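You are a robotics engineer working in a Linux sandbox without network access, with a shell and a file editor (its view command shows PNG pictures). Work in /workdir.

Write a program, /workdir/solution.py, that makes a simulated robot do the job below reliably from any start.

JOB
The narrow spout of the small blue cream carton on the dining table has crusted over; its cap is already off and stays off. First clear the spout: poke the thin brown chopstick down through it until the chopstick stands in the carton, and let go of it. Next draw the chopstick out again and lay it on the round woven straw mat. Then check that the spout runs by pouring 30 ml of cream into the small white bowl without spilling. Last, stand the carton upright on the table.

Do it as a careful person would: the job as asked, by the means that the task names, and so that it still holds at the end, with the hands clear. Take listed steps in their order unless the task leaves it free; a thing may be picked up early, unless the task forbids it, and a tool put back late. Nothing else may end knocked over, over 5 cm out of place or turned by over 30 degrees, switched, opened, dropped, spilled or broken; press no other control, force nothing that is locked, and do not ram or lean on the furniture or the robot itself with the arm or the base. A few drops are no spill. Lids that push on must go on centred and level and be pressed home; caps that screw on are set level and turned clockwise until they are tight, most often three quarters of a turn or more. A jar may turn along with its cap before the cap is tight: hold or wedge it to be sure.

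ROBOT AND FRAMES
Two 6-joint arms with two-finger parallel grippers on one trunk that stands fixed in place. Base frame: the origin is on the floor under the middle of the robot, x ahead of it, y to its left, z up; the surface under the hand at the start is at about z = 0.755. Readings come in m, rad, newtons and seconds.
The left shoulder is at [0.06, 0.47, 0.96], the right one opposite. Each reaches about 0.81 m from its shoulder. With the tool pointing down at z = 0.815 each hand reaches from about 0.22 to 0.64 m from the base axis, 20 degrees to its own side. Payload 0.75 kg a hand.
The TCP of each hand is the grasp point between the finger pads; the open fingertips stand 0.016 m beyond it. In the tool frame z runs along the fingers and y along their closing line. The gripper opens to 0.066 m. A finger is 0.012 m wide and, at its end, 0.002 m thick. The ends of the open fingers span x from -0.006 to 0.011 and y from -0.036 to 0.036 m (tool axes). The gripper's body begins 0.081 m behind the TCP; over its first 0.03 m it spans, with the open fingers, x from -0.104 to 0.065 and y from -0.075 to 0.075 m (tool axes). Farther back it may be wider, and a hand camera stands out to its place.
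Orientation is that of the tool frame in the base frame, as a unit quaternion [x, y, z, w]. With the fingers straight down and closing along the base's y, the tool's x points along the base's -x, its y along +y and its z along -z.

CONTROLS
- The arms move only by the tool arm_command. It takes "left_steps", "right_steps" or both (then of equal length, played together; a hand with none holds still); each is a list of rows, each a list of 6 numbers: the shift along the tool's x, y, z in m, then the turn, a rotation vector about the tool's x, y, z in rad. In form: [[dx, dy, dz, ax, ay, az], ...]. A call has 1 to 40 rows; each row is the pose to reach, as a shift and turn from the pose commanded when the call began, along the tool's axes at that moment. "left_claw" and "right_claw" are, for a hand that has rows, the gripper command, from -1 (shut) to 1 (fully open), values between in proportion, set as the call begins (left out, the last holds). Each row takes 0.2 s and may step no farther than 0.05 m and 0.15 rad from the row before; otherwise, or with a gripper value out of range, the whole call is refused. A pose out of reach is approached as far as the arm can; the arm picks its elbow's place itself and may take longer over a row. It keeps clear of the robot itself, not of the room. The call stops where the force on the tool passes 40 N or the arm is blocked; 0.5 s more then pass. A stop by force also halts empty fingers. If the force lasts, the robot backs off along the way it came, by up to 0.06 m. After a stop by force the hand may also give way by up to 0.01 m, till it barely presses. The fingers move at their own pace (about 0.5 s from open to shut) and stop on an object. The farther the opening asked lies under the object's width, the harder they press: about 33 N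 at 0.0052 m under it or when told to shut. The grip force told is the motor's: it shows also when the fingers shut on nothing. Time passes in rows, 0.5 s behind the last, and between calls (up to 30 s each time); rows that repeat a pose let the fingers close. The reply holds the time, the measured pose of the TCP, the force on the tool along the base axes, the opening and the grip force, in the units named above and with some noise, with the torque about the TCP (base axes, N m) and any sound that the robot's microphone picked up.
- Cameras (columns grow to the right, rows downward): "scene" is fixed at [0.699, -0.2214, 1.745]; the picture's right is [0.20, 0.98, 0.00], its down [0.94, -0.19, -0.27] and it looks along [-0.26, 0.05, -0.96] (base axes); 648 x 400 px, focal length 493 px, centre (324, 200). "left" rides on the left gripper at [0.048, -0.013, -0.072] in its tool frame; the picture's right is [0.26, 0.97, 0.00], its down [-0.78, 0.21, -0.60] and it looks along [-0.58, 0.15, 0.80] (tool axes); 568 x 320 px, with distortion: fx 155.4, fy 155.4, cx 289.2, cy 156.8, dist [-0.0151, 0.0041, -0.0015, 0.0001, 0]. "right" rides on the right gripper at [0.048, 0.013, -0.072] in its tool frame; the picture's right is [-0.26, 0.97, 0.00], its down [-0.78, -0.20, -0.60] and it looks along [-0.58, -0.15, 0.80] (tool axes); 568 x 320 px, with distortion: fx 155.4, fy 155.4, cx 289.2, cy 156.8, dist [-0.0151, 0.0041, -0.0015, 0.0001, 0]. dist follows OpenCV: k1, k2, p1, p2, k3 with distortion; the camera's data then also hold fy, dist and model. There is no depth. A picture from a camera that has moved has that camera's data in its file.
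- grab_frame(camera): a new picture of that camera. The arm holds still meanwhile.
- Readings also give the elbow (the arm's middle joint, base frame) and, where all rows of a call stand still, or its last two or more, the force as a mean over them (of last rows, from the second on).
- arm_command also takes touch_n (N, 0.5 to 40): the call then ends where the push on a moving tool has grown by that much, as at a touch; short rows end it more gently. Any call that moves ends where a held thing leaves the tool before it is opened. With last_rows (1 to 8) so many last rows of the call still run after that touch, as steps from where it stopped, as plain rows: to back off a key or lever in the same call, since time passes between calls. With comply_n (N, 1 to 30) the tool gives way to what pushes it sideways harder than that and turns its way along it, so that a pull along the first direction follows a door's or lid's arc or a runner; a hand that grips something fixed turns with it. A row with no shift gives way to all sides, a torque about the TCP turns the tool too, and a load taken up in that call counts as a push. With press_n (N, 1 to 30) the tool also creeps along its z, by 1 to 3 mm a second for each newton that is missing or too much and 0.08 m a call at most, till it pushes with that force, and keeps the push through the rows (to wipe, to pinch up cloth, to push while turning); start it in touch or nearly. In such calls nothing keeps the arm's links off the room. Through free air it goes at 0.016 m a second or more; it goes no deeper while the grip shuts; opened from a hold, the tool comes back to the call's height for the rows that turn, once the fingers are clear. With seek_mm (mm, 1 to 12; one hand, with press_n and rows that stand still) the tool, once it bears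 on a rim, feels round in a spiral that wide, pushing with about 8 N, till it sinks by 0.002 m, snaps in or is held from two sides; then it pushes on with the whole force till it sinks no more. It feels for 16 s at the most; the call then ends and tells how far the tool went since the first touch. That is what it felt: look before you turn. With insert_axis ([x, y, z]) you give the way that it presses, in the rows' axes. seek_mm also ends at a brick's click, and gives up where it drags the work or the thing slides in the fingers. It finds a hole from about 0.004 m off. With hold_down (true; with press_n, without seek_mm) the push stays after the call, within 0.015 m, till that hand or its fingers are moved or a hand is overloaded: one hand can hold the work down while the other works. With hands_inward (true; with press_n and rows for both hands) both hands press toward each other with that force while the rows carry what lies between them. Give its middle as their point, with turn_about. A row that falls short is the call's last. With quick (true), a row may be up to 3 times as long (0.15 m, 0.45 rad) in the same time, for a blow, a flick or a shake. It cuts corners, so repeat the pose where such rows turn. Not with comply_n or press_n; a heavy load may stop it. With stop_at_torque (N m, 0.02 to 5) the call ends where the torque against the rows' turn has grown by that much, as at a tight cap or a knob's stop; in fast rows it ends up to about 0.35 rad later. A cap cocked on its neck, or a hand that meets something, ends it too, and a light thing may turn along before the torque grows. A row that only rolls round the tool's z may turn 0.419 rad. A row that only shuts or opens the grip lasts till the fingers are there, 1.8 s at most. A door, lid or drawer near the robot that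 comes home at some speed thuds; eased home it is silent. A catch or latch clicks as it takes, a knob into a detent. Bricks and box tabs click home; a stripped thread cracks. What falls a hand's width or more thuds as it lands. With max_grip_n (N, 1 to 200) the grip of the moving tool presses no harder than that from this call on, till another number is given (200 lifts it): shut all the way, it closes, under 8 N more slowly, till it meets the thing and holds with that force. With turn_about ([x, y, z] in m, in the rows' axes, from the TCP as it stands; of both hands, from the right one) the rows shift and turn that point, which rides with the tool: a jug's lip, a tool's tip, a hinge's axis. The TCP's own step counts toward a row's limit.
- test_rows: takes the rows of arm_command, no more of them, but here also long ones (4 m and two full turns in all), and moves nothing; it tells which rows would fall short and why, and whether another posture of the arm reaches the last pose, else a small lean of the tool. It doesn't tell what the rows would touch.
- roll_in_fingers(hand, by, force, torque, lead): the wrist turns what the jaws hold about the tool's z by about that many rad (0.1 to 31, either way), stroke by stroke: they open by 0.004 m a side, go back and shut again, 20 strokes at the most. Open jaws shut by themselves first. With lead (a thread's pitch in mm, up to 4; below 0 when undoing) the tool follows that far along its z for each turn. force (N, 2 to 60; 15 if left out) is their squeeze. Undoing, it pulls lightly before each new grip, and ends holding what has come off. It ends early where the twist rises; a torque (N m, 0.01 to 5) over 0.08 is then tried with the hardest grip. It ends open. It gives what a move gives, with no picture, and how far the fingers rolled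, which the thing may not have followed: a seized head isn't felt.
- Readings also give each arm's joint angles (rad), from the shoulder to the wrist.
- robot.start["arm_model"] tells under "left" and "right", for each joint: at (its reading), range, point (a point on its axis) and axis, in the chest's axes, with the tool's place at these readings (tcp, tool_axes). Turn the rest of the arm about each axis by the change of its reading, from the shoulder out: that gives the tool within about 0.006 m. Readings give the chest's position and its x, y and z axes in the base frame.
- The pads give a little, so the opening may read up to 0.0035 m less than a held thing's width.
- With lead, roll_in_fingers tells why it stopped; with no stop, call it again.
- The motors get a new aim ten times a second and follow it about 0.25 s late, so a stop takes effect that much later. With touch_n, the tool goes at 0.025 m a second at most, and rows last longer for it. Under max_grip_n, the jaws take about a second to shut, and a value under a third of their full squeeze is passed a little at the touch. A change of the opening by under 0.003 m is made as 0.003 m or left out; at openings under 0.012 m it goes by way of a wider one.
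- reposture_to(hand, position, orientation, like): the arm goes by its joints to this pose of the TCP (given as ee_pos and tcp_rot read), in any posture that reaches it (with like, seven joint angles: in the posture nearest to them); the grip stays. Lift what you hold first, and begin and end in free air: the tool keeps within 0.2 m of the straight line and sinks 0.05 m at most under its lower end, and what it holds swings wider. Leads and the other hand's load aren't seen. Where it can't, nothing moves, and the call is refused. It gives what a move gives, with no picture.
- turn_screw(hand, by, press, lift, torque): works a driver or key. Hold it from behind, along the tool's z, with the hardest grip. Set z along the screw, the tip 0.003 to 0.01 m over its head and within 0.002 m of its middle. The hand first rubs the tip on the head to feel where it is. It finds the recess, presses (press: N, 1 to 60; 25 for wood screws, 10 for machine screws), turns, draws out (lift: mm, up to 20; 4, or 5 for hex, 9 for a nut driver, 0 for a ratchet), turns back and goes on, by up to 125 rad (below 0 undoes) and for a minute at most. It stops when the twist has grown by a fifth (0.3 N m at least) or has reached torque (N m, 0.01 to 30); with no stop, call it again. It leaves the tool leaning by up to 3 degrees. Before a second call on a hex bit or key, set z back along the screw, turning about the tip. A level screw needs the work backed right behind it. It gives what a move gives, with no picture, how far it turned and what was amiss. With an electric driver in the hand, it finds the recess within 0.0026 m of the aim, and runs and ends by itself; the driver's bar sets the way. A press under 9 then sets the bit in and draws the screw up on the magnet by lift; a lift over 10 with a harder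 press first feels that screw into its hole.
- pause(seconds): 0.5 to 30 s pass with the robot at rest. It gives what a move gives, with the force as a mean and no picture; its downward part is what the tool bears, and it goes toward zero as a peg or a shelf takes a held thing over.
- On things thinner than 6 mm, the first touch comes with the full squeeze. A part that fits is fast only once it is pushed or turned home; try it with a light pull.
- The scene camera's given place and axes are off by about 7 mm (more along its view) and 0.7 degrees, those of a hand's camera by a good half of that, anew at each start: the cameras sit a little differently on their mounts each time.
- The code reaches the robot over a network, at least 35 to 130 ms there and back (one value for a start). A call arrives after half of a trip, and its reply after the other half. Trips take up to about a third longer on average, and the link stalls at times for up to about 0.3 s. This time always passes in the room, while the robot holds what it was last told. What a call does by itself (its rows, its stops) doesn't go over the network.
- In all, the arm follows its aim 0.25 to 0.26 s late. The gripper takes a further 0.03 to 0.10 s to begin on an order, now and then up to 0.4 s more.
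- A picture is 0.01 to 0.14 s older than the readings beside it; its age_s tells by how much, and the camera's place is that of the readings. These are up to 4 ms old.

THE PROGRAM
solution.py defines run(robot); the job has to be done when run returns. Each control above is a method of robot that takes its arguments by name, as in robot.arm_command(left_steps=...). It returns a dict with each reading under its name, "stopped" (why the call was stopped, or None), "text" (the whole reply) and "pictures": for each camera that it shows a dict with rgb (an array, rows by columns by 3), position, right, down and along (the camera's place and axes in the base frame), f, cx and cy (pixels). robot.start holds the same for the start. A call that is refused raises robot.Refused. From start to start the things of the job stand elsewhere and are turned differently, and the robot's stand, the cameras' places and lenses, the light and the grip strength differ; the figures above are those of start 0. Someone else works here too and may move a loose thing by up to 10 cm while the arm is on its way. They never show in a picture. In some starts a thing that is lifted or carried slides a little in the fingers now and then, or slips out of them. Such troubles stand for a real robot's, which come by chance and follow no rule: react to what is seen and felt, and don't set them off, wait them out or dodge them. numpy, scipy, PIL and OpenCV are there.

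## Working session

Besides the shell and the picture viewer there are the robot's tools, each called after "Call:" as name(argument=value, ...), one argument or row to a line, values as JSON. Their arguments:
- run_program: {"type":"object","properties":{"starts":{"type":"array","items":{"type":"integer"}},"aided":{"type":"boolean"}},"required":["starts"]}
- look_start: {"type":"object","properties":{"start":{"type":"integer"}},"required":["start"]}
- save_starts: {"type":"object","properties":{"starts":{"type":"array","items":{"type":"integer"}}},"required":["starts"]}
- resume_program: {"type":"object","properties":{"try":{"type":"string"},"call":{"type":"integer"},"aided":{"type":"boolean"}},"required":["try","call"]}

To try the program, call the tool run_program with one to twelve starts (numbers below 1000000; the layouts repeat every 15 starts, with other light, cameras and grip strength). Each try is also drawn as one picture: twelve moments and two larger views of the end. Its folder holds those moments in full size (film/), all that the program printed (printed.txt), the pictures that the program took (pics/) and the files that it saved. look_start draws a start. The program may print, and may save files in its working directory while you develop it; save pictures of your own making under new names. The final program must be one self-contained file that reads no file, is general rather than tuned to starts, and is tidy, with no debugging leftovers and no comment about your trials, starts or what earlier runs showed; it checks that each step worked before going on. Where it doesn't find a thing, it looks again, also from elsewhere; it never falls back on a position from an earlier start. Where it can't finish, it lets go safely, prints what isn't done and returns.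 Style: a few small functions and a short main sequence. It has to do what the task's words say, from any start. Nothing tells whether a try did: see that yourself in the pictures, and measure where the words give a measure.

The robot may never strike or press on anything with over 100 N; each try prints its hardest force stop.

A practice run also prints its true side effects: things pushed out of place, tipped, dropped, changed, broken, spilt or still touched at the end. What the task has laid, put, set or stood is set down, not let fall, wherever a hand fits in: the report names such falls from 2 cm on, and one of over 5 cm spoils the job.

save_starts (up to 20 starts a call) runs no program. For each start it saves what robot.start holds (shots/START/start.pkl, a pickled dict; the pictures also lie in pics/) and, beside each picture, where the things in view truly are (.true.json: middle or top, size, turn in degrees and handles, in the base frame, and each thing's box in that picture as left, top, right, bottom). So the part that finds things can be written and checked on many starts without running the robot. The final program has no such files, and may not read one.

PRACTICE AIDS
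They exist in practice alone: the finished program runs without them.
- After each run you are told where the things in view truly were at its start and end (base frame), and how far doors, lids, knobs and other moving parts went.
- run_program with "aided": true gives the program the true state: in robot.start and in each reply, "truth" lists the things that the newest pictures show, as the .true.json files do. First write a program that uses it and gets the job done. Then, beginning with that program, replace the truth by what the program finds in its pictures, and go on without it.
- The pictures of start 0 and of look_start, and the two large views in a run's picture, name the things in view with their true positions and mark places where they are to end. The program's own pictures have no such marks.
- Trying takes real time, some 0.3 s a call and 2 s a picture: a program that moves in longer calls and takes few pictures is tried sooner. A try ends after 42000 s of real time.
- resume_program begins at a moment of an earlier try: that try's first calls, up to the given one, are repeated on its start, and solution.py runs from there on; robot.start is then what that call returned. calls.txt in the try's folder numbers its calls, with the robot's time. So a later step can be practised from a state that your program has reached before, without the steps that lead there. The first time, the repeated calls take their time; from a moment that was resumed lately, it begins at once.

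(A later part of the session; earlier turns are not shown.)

```bash
cd /workdir; ls; ls dev; wc -l src/*.py dev/src035/*.py
```

```text
build.sh
dev
m.png
m2.png
ov.py
ov0.png
ov12.png
ov18.png
ov6.png
pics
runs
shots
solution.py
src
start0
ana.py
arm2.py
base.py
cal.py
cal2.py
cal3.py
cal3.txt
cal_ref.pkl
calib0.py
calib1.py
design.py
designL.py
e1.py
e2.py
e3.py
e4.py
g1.py
g2.py
g3.py
g4.pkl
g4.py
g5.py
g6.py
gauge.pkl
k2.py
k3.py
k4.py
k5.py
k6.py
kin.py
kin.txt
lines.pkl
mont.py
off.py
p1.py
p10.py
p2.py
p3.py
p4.py
p5.py
p6.py
p7.py
p8.py
p9.py
pool0.py
pool1.py
prof.npz
rep.pkl
replay.py
runs
shots
src017
src023
src023b
src024
src025
src029
src030
src033
src035
sticks.pkl
sub.py
t1.py
t10.py
t11.py
t12.py
t13.py
t2.pkl
t2.py
t3.py
t4.py
t5.py
t6.py
t7.py
t8.py
t9.py
true0.pkl
true3.pkl
true8.pkl
u1.py
u10.py
u11.py
u12.py
u2.py
u3.py
u4.py
u5.py
u6.py
u7.py
u8.py
u9.py
v1.py
v10.py
v11.py
v12.py
v13.py
v14.py
v15.py
v16.py
v17.py
v2.py
v3.py
v4.py
v5.py
v6.py
v7.py
v8.py
v9.py
w1.py
w10.py
w11.py
w12.py
w13.py
w14.py
w15.py
w16.py
w17.py
w18.py
w2.py
w3.py
w4.py
w5.py
w6.py
w7.py
w8.py
w9.py
wrap.py
x1.py
x2.py
x3.py
x4.py
x5.py
x6.py
x7.py
   267 src/a_base.py
   271 src/b_vision.py
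   288 src/c_cell.py
   478 src/d_job.py
   267 dev/src035/a_base.py
   271 dev/src035/b_vision.py
   268 dev/src035/c_cell.py
   477 dev/src035/d_job.py
  2587 total
```

```bash
cd /workdir; cat dev/src035/a_base.py dev/src035/d_job.py
```

```text
"""Clear the carton's spout with the chopstick, lay that on the mat, pour 30 ml, stand the carton up.

The right hand does the work and the left one lends its camera. Things are found by matching their
known outlines to the edges in the pictures; the same match over a first round of pictures tells how
far the joints and cameras are off. Lengths are in m, angles in rad, poses are 4 x 4 matrices.
"""
from collections import namedtuple
from contextlib import suppress
from itertools import combinations, product

import cv2
import numpy as np
from numpy import pi, radians
from numpy.linalg import inv, norm
from scipy.ndimage import gaussian_filter1d, map_coordinates
from scipy.spatial.distance import cdist
from scipy.spatial.transform import Rotation

X, Y, Z = np.eye(3)
TABLE = 0.755
CARTON_FLOOR, SPOUT, BOWL_RIM, MAT_TOP = 0.004, 0.133, 0.042, 0.004      # heights over the table
MAT_RADIUS, STICK_RADIUS, STICK_HALF = 0.14, 0.003, 0.11
LEAST_WIDTH = {'stick': 0.0007, 'carton': 0.045}                        # of the fingers that hold it
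WANTED_ML = 30


class Failure(Exception):
    """A step of the job cannot be finished."""


# ---------------------------------------------------------------------------------------- geometry

def move(shift):
    pose = np.tile(np.eye(4), np.shape(shift)[:-1] + (1, 1))
    pose[..., :3, 3] = shift
    return pose


def twist(step):
    """The pose given by a shift and a rotation vector."""
    pose = move(step[..., :3])
    pose[..., :3, :3] = Rotation.from_rotvec(step[..., 3:]).as_matrix()
    return pose


def turn(axis, angle):
    return twist(np.multiply.outer(angle, np.r_[0.0, 0, 0, axis]))


def gap(start, end):
    """The shift and rotation vector that lead from one pose to another, in the first one's axes."""
    step = inv(start) @ end
    return np.concatenate([step[..., :3, 3], Rotation.from_matrix(step[..., :3, :3]).as_rotvec()], -1)


def aim(heading, pitch, roll=0.0):
    """Fingers toward a heading and pitched down; at roll 0 the hand's camera is underneath."""
    return turn(Z, heading) @ turn(Y, pi / 2 + pitch) @ turn(Z, roll)


def bearing(vector):
    return np.arctan2(vector[1], vector[0])


def swing(start, end):
    """The shortest rotation that takes one direction to another."""
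    return twist(np.r_[0, 0, 0, Rotation.align_vectors(end, start)[0].as_rotvec()])


def through(path, stride, angle):
    """Poses along straight lines through a path, at most a stride and an angle apart."""
    poses = []
    for start, end in zip(path, path[1:]):
        step = gap(start, end)
        count = int(max(norm(step[:3]) / stride, norm(step[3:]) / angle)) + 1
        poses.extend(start @ twist(np.outer(np.arange(1, count + 1) / count, step)))
    return np.array(poses)


def grid(*axes):
    return np.stack(np.meshgrid(*axes, indexing='ij'), -1).reshape(-1, len(axes))


def every(first, second):
    """Each of the first poses followed by each of the second."""
    return (first[:, None] @ second).reshape(-1, 4, 4)


def carried(pose, balls):
    """Balls (rows of x, y, z, radius) that ride on a pose."""
    centres = balls[:, :3] @ pose[..., :3, :3].swapaxes(-1, -2) + pose[..., None, :3, 3]
    return np.concatenate([centres, np.broadcast_to(balls[:, 3:], centres.shape[:-1] + (1,))], -1)


def apart(first, second):
    """The least distance between two sets of balls."""
    return (cdist(first[:, :3], second[:, :3]) - first[:, 3:] - second[:, 3]).min()


# -------------------------------------------------------------------------------------------- arms

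LOWEST = np.array([-3.054, -1.815, 0.2, -3.054, -1.833, -3.054])
HIGHEST = np.array([3.054, 1.222, 3.107, 3.054, 2.199, 3.054])
FRICTION = np.array([0.004, 0.034, 0.013, 0.002, 0.005, 0.004])         # each joint's dead band
UPPER_ARM, FOREARM, HAND = np.array([0.0595, 0, 0.3]), 0.3, 0.2
FULL_OPENING, HAND_CAMERA = 0.066, np.array([0.048, 0, -0.072])
UPPER_BALLS = grid([0], [0], np.linspace(0, 0.3, 7), [0.06])
FORE_BALLS = grid([0], [0], np.linspace(0, FOREARM, 9), [0.042])
HAND_BALLS = np.vstack([
    grid([-0.017, 0.017], [-0.058, -0.03, 0, 0.03, 0.058], [-0.094], [0.021]),
    grid([0], [0], [-0.125, -0.16], [0.037]), grid([0.05], [-0.013, 0.013], [-0.08], [0.018]),
    [[-0.05, 0, -0.11, 0.022], [-0.085, 0, -0.108, 0.032]]])
FINGER_BALLS = np.array([                                               # y counts outward from the pad
    [0.001, 0.001, 0.012, 0.007], [0.002, 0.002, 0.005, 0.008], [0.002, 0.003, -0.002, 0.010],
    [0.003, 0.005, -0.011, 0.013], [0.003, 0.009, -0.023, 0.017], [0.003, 0.016, -0.038, 0.023],
    [0.003, 0.016, -0.052, 0.024], [0.003, 0.012, -0.068, 0.022]])


class Arm:
    """One arm. error holds its joints' offsets, its base's shift and its camera's shift and turn."""

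    def __init__(self, robot, side, reading):
        left = side == 'left'
        self.robot, self.side, self.reading = robot, side, reading
        self.signs = np.array([-1, 1, 1, -1, 1, -1]) if left else np.ones(6)
        self.shoulder = np.add(reading['chest position'], [0.06, 0.47 if left else -0.47, 0])
        self.error = np.zeros(15)
        self.ordered, self.sense, self.anchored = self.q, np.ones(6), False

    @property
    def q(self):
        return np.delete(self.reading[self.side + '_joint angles'], 2) * self.signs

    @property
    def flip(self):
        return np.sign(self.q[4] + self.error[4])

    @property
    def opening(self):
        return self.reading[self.side + '_gripper_width']

    @property
    def upthrust(self):
        return self.reading[self.side + '_contact_force'][2]

    def links(self, q, corrected=True):
        """Poses of the upper arm, the forearm and the tool."""
        q = (q + corrected * self.error[:6]).T
        upper = move(self.shoulder + corrected * self.error[6:9]) @ turn(Z, q[0]) @ turn(Y, q[1])
        fore = upper @ move(UPPER_ARM) @ turn(Y, q[2])
        wrist = fore @ move(FOREARM * Z) @ turn(Z, q[3]) @ turn(Y, q[4]) @ turn(Z, q[5])
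        return upper, fore, wrist @ move(HAND * Z)

    def tool(self):
        return self.links(self.q)[2]

    def joints(self, poses, flip):
        """Joint angles for tool poses, with the wrist bent one way (flip = 1) or the other (-1)."""
        wrist = poses[:, :3, 3] - HAND * poses[:, :3, 2] - self.shoulder - self.error[6:9]
        upper, slant = norm(UPPER_ARM), np.arctan2(UPPER_ARM[0], UPPER_ARM[2])
        bend = np.arccos(np.clip((norm(wrist, axis=1) ** 2 - upper ** 2 - FOREARM ** 2)
                                 / (2 * upper * FOREARM), -1, 1))
        lean = (np.arctan2(norm(wrist[:, :2], axis=1), wrist[:, 2]) - slant
                - np.arctan2(FOREARM * np.sin(bend), upper + FOREARM * np.cos(bend)))
        rest = turn(Y, -lean - bend - slant) @ turn(Z, -bearing(wrist.T)) @ poses
        return np.c_[bearing(wrist.T), lean, bend + slant,
                     np.arctan2(flip * rest[:, 1, 2], flip * rest[:, 0, 2]),
                     flip * np.arccos(np.clip(rest[:, 2, 2], -1, 1)),
                     np.arctan2(flip * rest[:, 2, 1], -flip * rest[:, 2, 0])] - self.error[:6]

    def slack(self, q):
        """How far a run of postures stays from joint limits, a straight elbow and a straight wrist."""
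        true = q + self.error[:6]
        if np.abs(np.diff(q, axis=0)).max(initial=0) > 1.2:
            return -1
        return min((q - LOWEST).min(), (HIGHEST - q).min(),
                   (true[:, 2].min() - 0.45) / 3, np.abs(q[:, 4]).min() - 0.12)

    def balls(self, q, opening):
        """Balls that cover the arm without its fingers, and balls that cover the fingers."""
        upper, fore, tool = self.links(q)
        finger = FINGER_BALLS + [0, opening / 2, 0, 0]
        body = [carried(upper, UPPER_BALLS), carried(fore, FORE_BALLS), carried(tool, HAND_BALLS)]
        return np.concatenate(body, -2), carried(tool, np.vstack([finger, finger * [1, -1, 1, 1]]))

    def sweep(self, *route):
        """Postures, one for each row, on straight lines of the joints. The wrist steps over its straight
        place with the other joints at rest, so that the robot finds the same posture for each pose."""
        corners = [route[0]]
        for a, b in zip(route, route[1:]):
            if a[4] * b[4] < 0:
                straight = a + (b - a) * a[4] / (a[4] - b[4])
                corners += [straight + np.eye(6)[4] * np.sign(a[4]) * bend for bend in (0.19, 0.064, -0.064, -0.19)]
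            corners.append(b)
        postures = []
        for a, b in zip(corners, corners[1:]):
            poses = self.links(np.linspace(a, b, 11))[2]
            steps = gap(poses[:-1], poses[1:])
            effort = np.r_[norm(steps[:, :3], axis=1) / 0.045, norm(steps[:, 3:], axis=1) / 0.13, np.abs(b - a) / 2]
            postures.extend(np.linspace(a, b, int(10 * effort.max()) + 2)[1:])
        return np.array(postures)

    def anchor(self):
        """Order the present posture outright, the wrist not straight. Rows count from the ordered pose,
        and they lead over the straight wrist only if that is known exactly."""
        q = self.q
        q[4] = np.copysign(max(abs(q[4]), 0.19), q[4])
        pose = self.links(q, corrected=False)[2]
        with suppress(self.robot.Refused):
            self.reading.update(self.robot.reposture_to(
                hand=self.side, position=pose[:3, 3].tolist(), like=np.insert(q * self.signs, 2, 0).tolist(),
                orientation=Rotation.from_matrix(pose[:3, :3]).as_quat().tolist()))
            self.ordered, self.anchored = q, True

    def play(self, postures, **options):
        """Order a run of postures, one for each row."""
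        for first in range(0, len(postures), 40):
            part = np.array(postures[first:first + 40])
            rows = gap(self.links(self.ordered, corrected=False)[2], self.links(part, corrected=False)[2])
            self.reading.update(self.robot.arm_command(**{self.side + '_steps': rows.tolist()}, **options))
            self.ordered = part[-1]
            if self.reading['stopped'] or 'out of reach' in self.reading['text'] or norm(self.q - part[-1]) > 0.6:
                self.ordered, self.anchored = self.q, False
                raise Failure(f"the {self.side} arm did not arrive: {self.reading['stopped'] or 'out of reach'}")

    def follow(self, *path, pace=1.0):
        """Move the tool in straight lines, leading each joint by its dead band."""
        wanted = self.joints(through([self.tool(), *path], 0.018 * pace, 0.08 * pace), self.flip)
        if self.slack(np.vstack([self.q, wanted])) < -0.1:
            raise Failure(f'the {self.side} arm cannot follow its path')
        last, lead, postures = self.q, self.ordered - self.q, []
        for q in wanted:
            sense = np.where(np.abs(q - last) > 0.002 * pace, np.sign(q - last), self.sense)
            lead = lead + (sense - self.sense) * FRICTION / 2
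            postures.append(q + lead)
            last, self.sense = q, sense
        self.play(postures)

    def reach(self, *path, pace=1.0):
        """Follow a path and correct what the soft joints leave undone at its end."""
        self.follow(*path, pace=pace)
        for _ in range(2):
            miss = gap(self.tool(), path[-1])
            if norm(miss[:3]) > 0.0013 or norm(miss[3:]) > 0.007:
                self.follow(path[-1])

    def land(self, pose):
        """Go down to a pose at the table: farther while the tool is too high, and back if it presses hard."""
        self.follow(pose, pace=0.6)
        for _ in range(2):
            if self.tool()[2, 3] > pose[2, 3] + 0.002 and self.upthrust < 15:
                self.follow(pose)
        for _ in range(4):
            if self.upthrust > 20:
                self.play(self.joints(move([0.0015 * Z]) @ self.links(self.ordered)[2], self.flip))

    def roll(self, goal):
        """Turn the last joint alone, gently."""
        angle = goal - self.q[5]
        sense, count = np.sign(angle), int(abs(angle) / 0.025) + 1
        angle += (sense - self.sense[5]) * FRICTION[5] / 2
        self.sense[5] = sense
        self.play(self.ordered + np.outer(np.arange(1, count + 1) * angle / count, np.eye(6)[5]))

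    def grip(self, opening, newtons=200):
        claw = {self.side + '_claw': min(2 * opening / FULL_OPENING - 1, 1)}
        self.play([self.ordered] * 2, max_grip_n=newtons, **claw)

# ------------------------------------------------------------------------------- taking and leaving

def table_spots(cell):
    """Spots before the right arm that lie as far ahead as some part of the mat, and so on the table."""
    return grid(cell.poses['mat'][0, 3] + np.arange(-0.1, 0.07, 0.04), np.arange(-0.5, 0, 0.04), [TABLE])


def approach(cell, plans, look, touch):
    """Go to where the best plan begins and look from there, until the plan suits what is seen."""
    arm = cell.right
    plan = cell.choose(arm, plans(), touch)
    for _ in range(5):
        cell.travel(arm, plan.q)
        look()
        plan = cell.choose(arm, plans(), touch)
        if np.abs(plan.q - arm.q).max() < 0.25:
            cell.way_out = plan.path[0]
            return plan.path
    raise Failure('things keep changing their places')


def take(cell, name, plans, opening, newtons, mark=None):
    """Grip a thing and carry it clear, with an eye on it or on a mark that it stands in.
    A plan leads from afar to near it, to the grip and on."""
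    arm, mark = cell.right, mark or name
    arm.grip(opening)
    afar, near, grip, *onward = approach(cell, plans, lambda: cell.find(mark), (name, 'table'))
    arm.reach(afar, near)
    cell.confirm(mark)
    if grip[2, 3] < TABLE + 0.03:
        arm.land(grip)
    else:
        arm.reach(grip, pace=0.6)
    arm.grip(0, newtons)
    if arm.opening < LEAST_WIDTH[name]:
        raise Failure(f'the fingers missed the {name}')
    hold = inv(grip) @ cell.poses[name]
    cell.grasp_view, = cell.look('right')
    cell.load, cell.hold = name, hold @ turn(X, pi * (hold[:3, 2] @ hold[:3, 3] > 0))
    cell.origin = arm.tool() @ cell.hold
    cell.way_out = onward[-1]
    arm.follow(*onward, pace=0.7)
    cell.way_out = None


def leave(cell, path, opening):
    """Lower the held thing to its place, let go and back away. A path leads from afar there and away."""
    arm, (afar, place, *away) = cell.right, path
    arm.reach(afar, move(0.008 * Z) @ place, pace=0.7)
    arm.follow(place, pace=0.2)
    cell.feel()
    cell.load, cell.way_out = None, away[0]
    arm.grip(opening)
    arm.follow(*away, pace=0.7)
    cell.way_out = None


# ---------------------------------------------------------------------------------------- chopstick
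# Its pose has z toward the gripped end; slant is its long part's angle from the fingers, away from the camera.
LEAST_SLANT = radians(38)
BRUSH = 0.001                                                           # the fingertips' aim under the surface


def level_grip(heading, slant):
    """The turn of the tool in which a chopstick held at a slant lies level, pointing along a heading."""
< truncated lines 334-403 >
...lace[:3, 2]) - 1.4) / 4, [afar, place, place @ move(-0.06 * Z)])


def lay_plans(cell, spots, cost):
    """Plans to lay the held chopstick level on one of the spots; cost rates where its ends come to lie.
    One that has sagged too far for that lands on its tip and turns back in the fingers."""
    held = np.arctan2(cell.hold[0, 2], -cell.hold[2, 2])
    slant = held if abs(held) > LEAST_SLANT else LEAST_SLANT
    hold, height = turn(Y, held - slant) @ cell.hold, 0.1 + 0.2 * np.sin(slant - held)
    for spot, heading in product(spots, np.arange(0, 2 * pi, pi / 18)):
        tool = level_grip(heading, slant)
        stick, fingers = tool @ hold, carried(tool, FINGER_BALLS)
        place = move(spot - [*stick[:2, 3], (fingers[:, 2] - fingers[:, 3]).min() - 0.001]) @ tool
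        away = place @ move(-0.03 * Z)
        yield Plan(cost(spot + np.outer([-STICK_HALF, STICK_HALF], stick[:3, 2])),
                   [move(height * Z) @ place, place, away, move(0.08 * Z) @ away])


def table_plans(cell):
    front = cell.poses['mat'][0, 3] - 0.11
    return lay_plans(cell, table_spots(cell)[::2], lambda ends: 20 * max(0, front - ends[:, 0].min()))


def mat_plans(cell):
    def cost(ends):
        return 2 * cell.from_mat(ends.mean(0)) + 20 * max(0, *(cell.from_mat(end) - 0.13 for end in ends))

    middle = cell.poses['mat'][:3, 3] + MAT_TOP * Z
    inward = aim(bearing(cell.right.shoulder - middle), 0)[:3, 2]
    return lay_plans(cell, middle + np.outer([0, 0.01, 0.02, 0.03, 0.05, 0.07, 0.1], inward), cost)


def spout_posts(cell, heading):
    """Plans for the left hand's camera to look down at the spout along about a heading."""
    spout = move(cell.poses['carton'][:3, 3] + SPOUT * Z)
    for aside, dip, distance, swivel in product(range(-40, 41, 10), (34, 26), (0.21, 0.26, 0.32, 0.4), (0, -30, 30)):
        way = radians(heading + aside)
        eye = (spout @ aim(way, radians(dip)) @ move(-distance * Z))[:3, 3]
        yield Plan(abs(aside) / 80 + (34 - dip) / 50 + 2 * (distance - 0.21) + abs(swivel) / 400,
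                   [move(eye) @ aim(way + radians(swivel), radians(dip + 5)) @ move(-HAND_CAMERA)])


def spout_views(cell):
    """Pictures of the spout from two sides, taken with the left hand's camera."""
    views = []
    for heading in (-25, -95):
        cell.travel(cell.left, cell.choose(cell.left, spout_posts(cell, heading)).q)
        views += cell.look('left')
    return views


def watch_spout(cell):
    """Measure the held chopstick against the spout's hole."""
    views = spout_views(cell)
    if cell.locate('carton', views + cell.look('scene')) < SEEN:
        cell.find('carton')
        return
    seen, spout = cell.settle('spout', views, cell.poses['carton'], np.repeat([0.003, 0], 3))
    if seen > SEEN:
        cell.poses['carton'][:2, 3] = spout[:2, 3]
    if cell.track_stick(views, ends=True) < SEEN:
        raise Failure('the chopstick does not show in the hand')


def thread_stick(cell):
    """Line the held chopstick up over the spout and push its tip in; gives the tip's height over the table."""
    arm = cell.right
    for share in (1, 0.6, 0.6, 0.6, 0.6):                               # small moves tend to overshoot
        step = gap(arm.tool(), threaded(cell, cell.poses['stick'], Z, 0.012) @ inv(cell.hold))
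        arm.reach(arm.tool() @ twist(share * step), pace=0.6)
        watch_spout(cell)
        if not 0.0025 < off_spout(cell) < 0.015:
            break
    if off_spout(cell) > 0.0035:
        raise Failure('the chopstick misses the spout')
    arm.follow(move(-0.034 * Z) @ arm.tool(), pace=0.4)
    watch_spout(cell)
    return cell.poses['stick'][2, 3] - STICK_HALF - TABLE


def poke_spout(cell):
    """stand the chopstick in the carton"""
    if not cell.load:
        cell.find('stick')
        if stands(cell):
            return
        pick_stick(cell, (-90, -70, 90, 65, -50))
    approach(cell, lambda: poke_plans(cell), lambda: watch_spout(cell), ('carton',))
    height = thread_stick(cell)
    if height > SPOUT - 0.011 or off_spout(cell) > 0.012:
        raise Failure('the chopstick does not go into the spout')
    place = move((CARTON_FLOOR + 0.002 - height) * Z) @ cell.right.tool()
    leave(cell, [cell.right.tool(), place, place @ move(-0.06 * Z)], FULL_OPENING)
    cell.robot.pause(seconds=1)
    cell.find('stick')
    if not stands(cell):
        raise Failure('the chopstick does not stand in the carton')


def lay_stick(cell):
    """draw the chopstick out and lay it on the mat"""
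    def look():
        cell.find('mat')
        cell.track_stick(cell.look('scene', 'left'))

    if not cell.load:
        cell.find('stick')
        if stands(cell):
            cell.locate('stick', spout_views(cell) + cell.look('scene', 'right'))
            take(cell, 'stick', lambda: standing_grips(cell), 0.05, 200, mark='carton')
        else:
            pick_stick(cell, (45, 65, -90))
        cell.track_stick(cell.look('scene', 'left'))
    cell.park(cell.left)
    leave(cell, approach(cell, lambda: mat_plans(cell), look, ('table',)), 0.03)
    cell.park(cell.right)
    cell.find('stick')
    if cell.poses['stick'][2, 3] > TABLE + 0.02 or cell.from_mat(cell.poses['stick'][:3, 3]) > 0.11:
        raise Failure('the chopstick does not lie on the mat')


# ------------------------------------------------------------------------------------------- carton

# The cream in the bowl: ml, and the height and radius of its surface.
POOL = np.array([[1, 0.008, 0.016], [4.5, 0.012, 0.021], [12.7, 0.0165, 0.027], [23.6, 0.0205, 0.031],
                 [30.5, 0.0226, 0.0327], [39, 0.025, 0.0344], [51, 0.0284, 0.0356], [80, 0.035, 0.0372]])
DRY_TILT, LAST_TILT, TILT_STEP = radians(66), radians(102), radians(1.5)
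ENOUGH_ML, ML_PER_RAD = WANTED_ML - 3, 550
GRIP_HEIGHT = 0.1


def roll_for(tool, hold, tilt):
    """The roll of the hand that gives the held carton a tilt."""
    rolls = np.linspace(0.9, -0.9, 91)
    return np.interp(tilt, np.arccos((tool @ turn(Z, rolls) @ hold)[:, 2, 2]), rolls)


def pour_paths(cell, hold):
    """Ways to pour, each with its cost: the tool with the carton upright beside the bowl, then with the
    spout over the bowl at the least and the greatest tilt. The hand's camera looks into the bowl."""
    bowl = cell.poses['bowl'][:3, 3]
    for aside, swerve in product(range(-40, 61, 10), (0, -25, 25)):
        heading = bearing(bowl - cell.right.shoulder) + radians(aside)
        upright, way = turn(Z, heading - bearing(inv(hold)[:3, 2])), aim(heading + radians(70), 0)[:3, 2]
        beside = move(bowl - 0.105 * way + 0.05 * Z) @ turn(Z, radians(swerve)) @ upright @ inv(hold)
        spout = move(bowl + 0.094 * Z - 0.003 * np.cross(way, Z))
        level = spout @ turn(np.cross(Z, way), radians(88)) @ upright @ move(-SPOUT * Z) @ inv(hold)
        tipped = level @ turn(Z, roll_for(level, hold, [DRY_TILT, LAST_TILT]))
        yield abs(aside) / 400 + abs(swerve) / 300, [beside, *tipped]


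def carton_grips(cell):
    """Plans to take the carton by two sides near its top, such that the hand can go on to pour."""
    carton = cell.poses['carton']
    for face, pitch in product(range(4), (15, 28, 40)):
        grip = carton @ turn(Z, face * pi / 2) @ move(GRIP_HEIGHT * Z) @ aim(0, radians(pitch), pi)
        near = grip @ move(-0.06 * Z)
        for cost, later in pour_paths(cell, inv(grip) @ carton):
            yield Plan(cost + (pitch - 15) / 100, [move(0.05 * Z) @ near, near, grip, move(0.05 * Z) @ grip], later)


def take_carton(cell):
    if not cell.load:
        cell.park(cell.left)
        for name in ('carton', 'bowl'):
            cell.find(name)
        take(cell, 'carton', lambda: carton_grips(cell), FULL_OPENING, 18)


def carry_to_bowl(cell):
    """Carry the carton to where it stands upright beside the bowl; gives the pose in which to begin."""
    arm = cell.right
    for _ in range(4):
        cell.find('bowl')
        cell.track_carton()
        if norm(inv(cell.hold)[:3, 3] - GRIP_HEIGHT * Z) > 0.012:
            stand_carton(cell)
            raise Failure('the carton slides too far between the fingers')
        here, plans = arm.tool(), []
        for cost, (beside, *later) in pour_paths(cell, cell.hold):
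            plans.append(Plan(cost, [here, beside], later))
            plans.append(Plan(cost + 0.2, [here, move(0.03 * Z) @ here, move(0.03 * Z) @ beside, beside], later))
        plan = cell.choose(arm, plans, ('table',), [arm.flip])
        there = norm(gap(here, plan.path[-1])[:3]) < 0.02
        arm.follow(*plan.path[-1 if there else 1:], pace=0.7)
        if there:
            return plan.later[0]
    raise Failure('the bowl keeps changing its place')


def pool_ml(view, bowl):
    """The ml of cream in the bowl, by the size of its bright surface, which may show a little off centre."""
    volumes, spokes = np.arange(2, 80, 0.5), ring(1, 0, 72)[:, 0]
    heights, radii = (np.interp(volumes, POOL[:, 0], column)[:, None, None] for column in POOL.T[1:])
    shifts = 0.0007 * grid(range(-2, 3), range(-2, 3), [0])
    centres, image = bowl[:3, 3] + shifts[:, None, None] + heights * Z, view.tinted('bowl', (0.33, 0.33, 0.33))
    inside, outside = (sample(image, view.project(centres + (radii + step) * spokes, view.eye()))
                       for step in (-0.0006, 0.0006))
    edge = np.nansum(np.clip(inside - outside, -8, 8), -1) / (np.isfinite(inside - outside).sum(-1) + 10)
    edge = (gaussian_filter1d(edge, 1.5) - 500 * norm(shifts, axis=1, keepdims=True)).max(0)
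    edge -= np.interp(volumes, [10, 20], [1.9, 2.5])
    return volumes[edge.argmax()] if edge.max() > 0 else 0


def gauge(cell, wait):
    """The ml of cream that the hand's camera sees in the bowl, which has to be under the spout."""
    view, = cell.look('right', wait=wait)
    seen, bowl = cell.settle('bowl', [view], cell.poses['bowl'], np.array([0.01, 0.01, 0.002, 0, 0, 0]))
    cell.poses['bowl'] = move(TABLE * Z - bowl[2, 3] * Z) @ bowl
    if seen < 0 or norm((bowl - cell.poses['carton'] @ move(SPOUT * Z))[:2, 3]) > 0.025:
        raise Failure('the bowl is not under the spout')
    return pool_ml(view, bowl)


def tip(cell, tilt, seconds):
    """Tilt the carton by the wrist alone and let some time pass; gives the ml then seen in the bowl."""
    arm = cell.right
    ahead = roll_for(arm.tool(), cell.hold, tilt)
    if ahead < -0.07:                                                   # take up the joint's play short of the aim
        arm.roll(arm.q[5] + ahead + 0.03)
    arm.roll(arm.q[5] + roll_for(arm.tool(), cell.hold, tilt))
    return gauge(cell, seconds)


def pour_spell(cell):
    """Hold the carton at its tilt for a while and, if cream runs, tip it back; gives the ml in the bowl."""
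    flowing = tip(cell, cell.tilt, 1 if cell.poured else 1.5)
    if max(flowing, cell.poured) < 4:
        return 0
    for _ in range(3):
        if max(flowing, cell.poured) < 0.6 * WANTED_ML:                 # a pool that is still filling looks small
            flowing = tip(cell, cell.tilt, 1)
    return np.median([flowing - 2, tip(cell, cell.tilt - radians(7), 3), tip(cell, cell.tilt - radians(11), 1)])


def pour_cream(cell):
    """pour 30 ml of cream into the bowl"""
    if cell.poured >= ENOUGH_ML:
        return
    take_carton(cell)
    begin = carry_to_bowl(cell)
    cell.way_out = cell.right.tool()
    cell.right.reach(begin)
    cell.tilt = max(cell.tilt, DRY_TILT)
    while cell.poured < ENOUGH_ML:
        if cell.tilt > LAST_TILT:
            raise Failure('too little cream comes out of the spout')
        cell.poured = max(cell.poured, pour_spell(cell))
        cell.tilt += min((WANTED_ML - 1.5 - cell.poured) / ML_PER_RAD, TILT_STEP)
    tip(cell, DRY_TILT, 1)
    cell.right.follow(cell.way_out)
    cell.way_out = None


def set_down_plans(cell):
    """Plans to stand the held carton where it came from, or else on another free spot."""
    here = cell.right.tool()
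    for spot in [cell.origin[:3, 3], *table_spots(cell)]:
        place = move(spot - cell.origin[:3, 3] - 0.001 * Z) @ cell.origin @ inv(cell.hold)
        away = place @ move(-0.06 * Z)
        elsewhere = norm(spot - cell.origin[:3, 3])
        if cell.from_mat(spot) > MAT_RADIUS + 0.03 or not elsewhere:
            for rise in (0, 0.03):
                over = [here, move(rise * Z) @ here, move((0.05 + rise) * Z) @ place]
                yield Plan(0.6 * (elsewhere > 0) + elsewhere + 5 * rise, [*over, place, away, move(0.05 * Z) @ away])


def stand_carton(cell):
    """stand the carton upright on the table"""
    arm = cell.right
    take_carton(cell)
    for _ in range(2):
        cell.track_carton()
        _, *over, place, near, afar = cell.choose(arm, set_down_plans(cell), ('table',), [arm.flip]).path
        arm.follow(*over, pace=0.7)
    cell.way_out = over[-1]
    leave(cell, [over[-1], place, near, afar], FULL_OPENING)
    cell.find('carton')
    cell.park(arm)


# ------------------------------------------------------------------------------------------ the job

def recover(cell):
    """After a failure, take the right hand out of any tight spot and, if it is empty, out of the cameras' way."""
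    arm = cell.right
    with suppress(Failure):
        cell.look(wait=1)
    if not cell.load:
        arm.grip(max(arm.opening, 0.034))
    way_out, cell.way_out = cell.way_out, None
    if way_out is not None:
        arm.follow(way_out, pace=0.7)
    for idle in [cell.left] if cell.load else [cell.left, arm]:
        with suppress(Failure):
            cell.park(idle)


def let_go(cell):
    """Put down whatever is still held and take both hands away."""
    recover(cell)
    if cell.load == 'carton':
        stand_carton(cell)
    elif cell.load:
        leave(cell, approach(cell, lambda: table_plans(cell), cell.feel, ('table',)), 0.03)
    for arm in cell.arms.values():
        cell.park(arm)


def attempt(cell, step):
    """Carry out a step, beginning anew after a failure, and now and then with empty hands.
    Gives the last failure, or None once the step is done."""
    trouble = None
    for failures in range(9):
        try:
            if failures in (3, 6):
                let_go(cell)
            elif failures:
                recover(cell)
            step(cell)
            return None
        except (Failure, cell.robot.Refused) as failure:
            print(f'Setback: {failure}.')
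            trouble = failure
    return trouble


def find_things(cell):
    """find the things on the table"""
    cell.survey()


def run(robot):
    cell = Cell(robot)
    steps = [find_things, poke_spout, lay_stick, pour_cream, stand_carton]
    for done, step in enumerate(steps):
        trouble = attempt(cell, step)
        if trouble:
            attempt(cell, let_go)
            print(f'Gave up: {trouble}. Not done:', '; '.join(step.__doc__ for step in steps[done:]))
            return
    print(f'Done, with about {cell.poured:.0f} ml of cream in the bowl.')
```

```bash
cd /workdir; cat dev/src035/*.py > solution.py; ls runs | grep ^035; ls runs/035_start113 runs/035_start113/film; ls runs/035_start113/pics | tail -30; cat runs/035_start113/printed.txt; cat runs/035_start114/printed.txt
```

```text
035_start112
035_start113
035_start114
035_start115
035_start116
035_start117
035_start118
035_start119
035_start120
035_start121
035_start122
035_start123
runs/035_start113:
calls.txt
film
film.png
pics
printed.txt
solution.py

runs/035_start113/film:
00_0s.png
01_49s.png
02_102s.png
03_136s.png
04_226s.png
05_317s.png
06_371s.png
07_421s.png
08_466s.png
09_528s.png
10_618s.png
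11_661s.png
431_right.json
431_right.png
434_right.json
434_right.png
437_right.json
437_right.png
441_right.json
441_right.png
444_right.json
444_right.png
447_right.json
447_right.png
451_right.json
451_right.png
455_right.json
455_right.png
458_right.json
458_right.png
461_right.json
461_right.png
464_right.json
464_right.png
467_right.json
467_right.png
477_scene.json
477_scene.png
478_left.json
478_left.png
479_right.json
479_right.png
Setback: the right arm did not arrive: stopped in row 12 (right hand): the held thing left the tool; the commanded pose is now the measured one.
Done, with about 30 ml of cream in the bowl.
Setback: the right arm did not arrive: stopped in row 9 (right hand): the held thing left the tool; the commanded pose is now the measured one.
Done, with about 28 ml of cream in the bowl.
```

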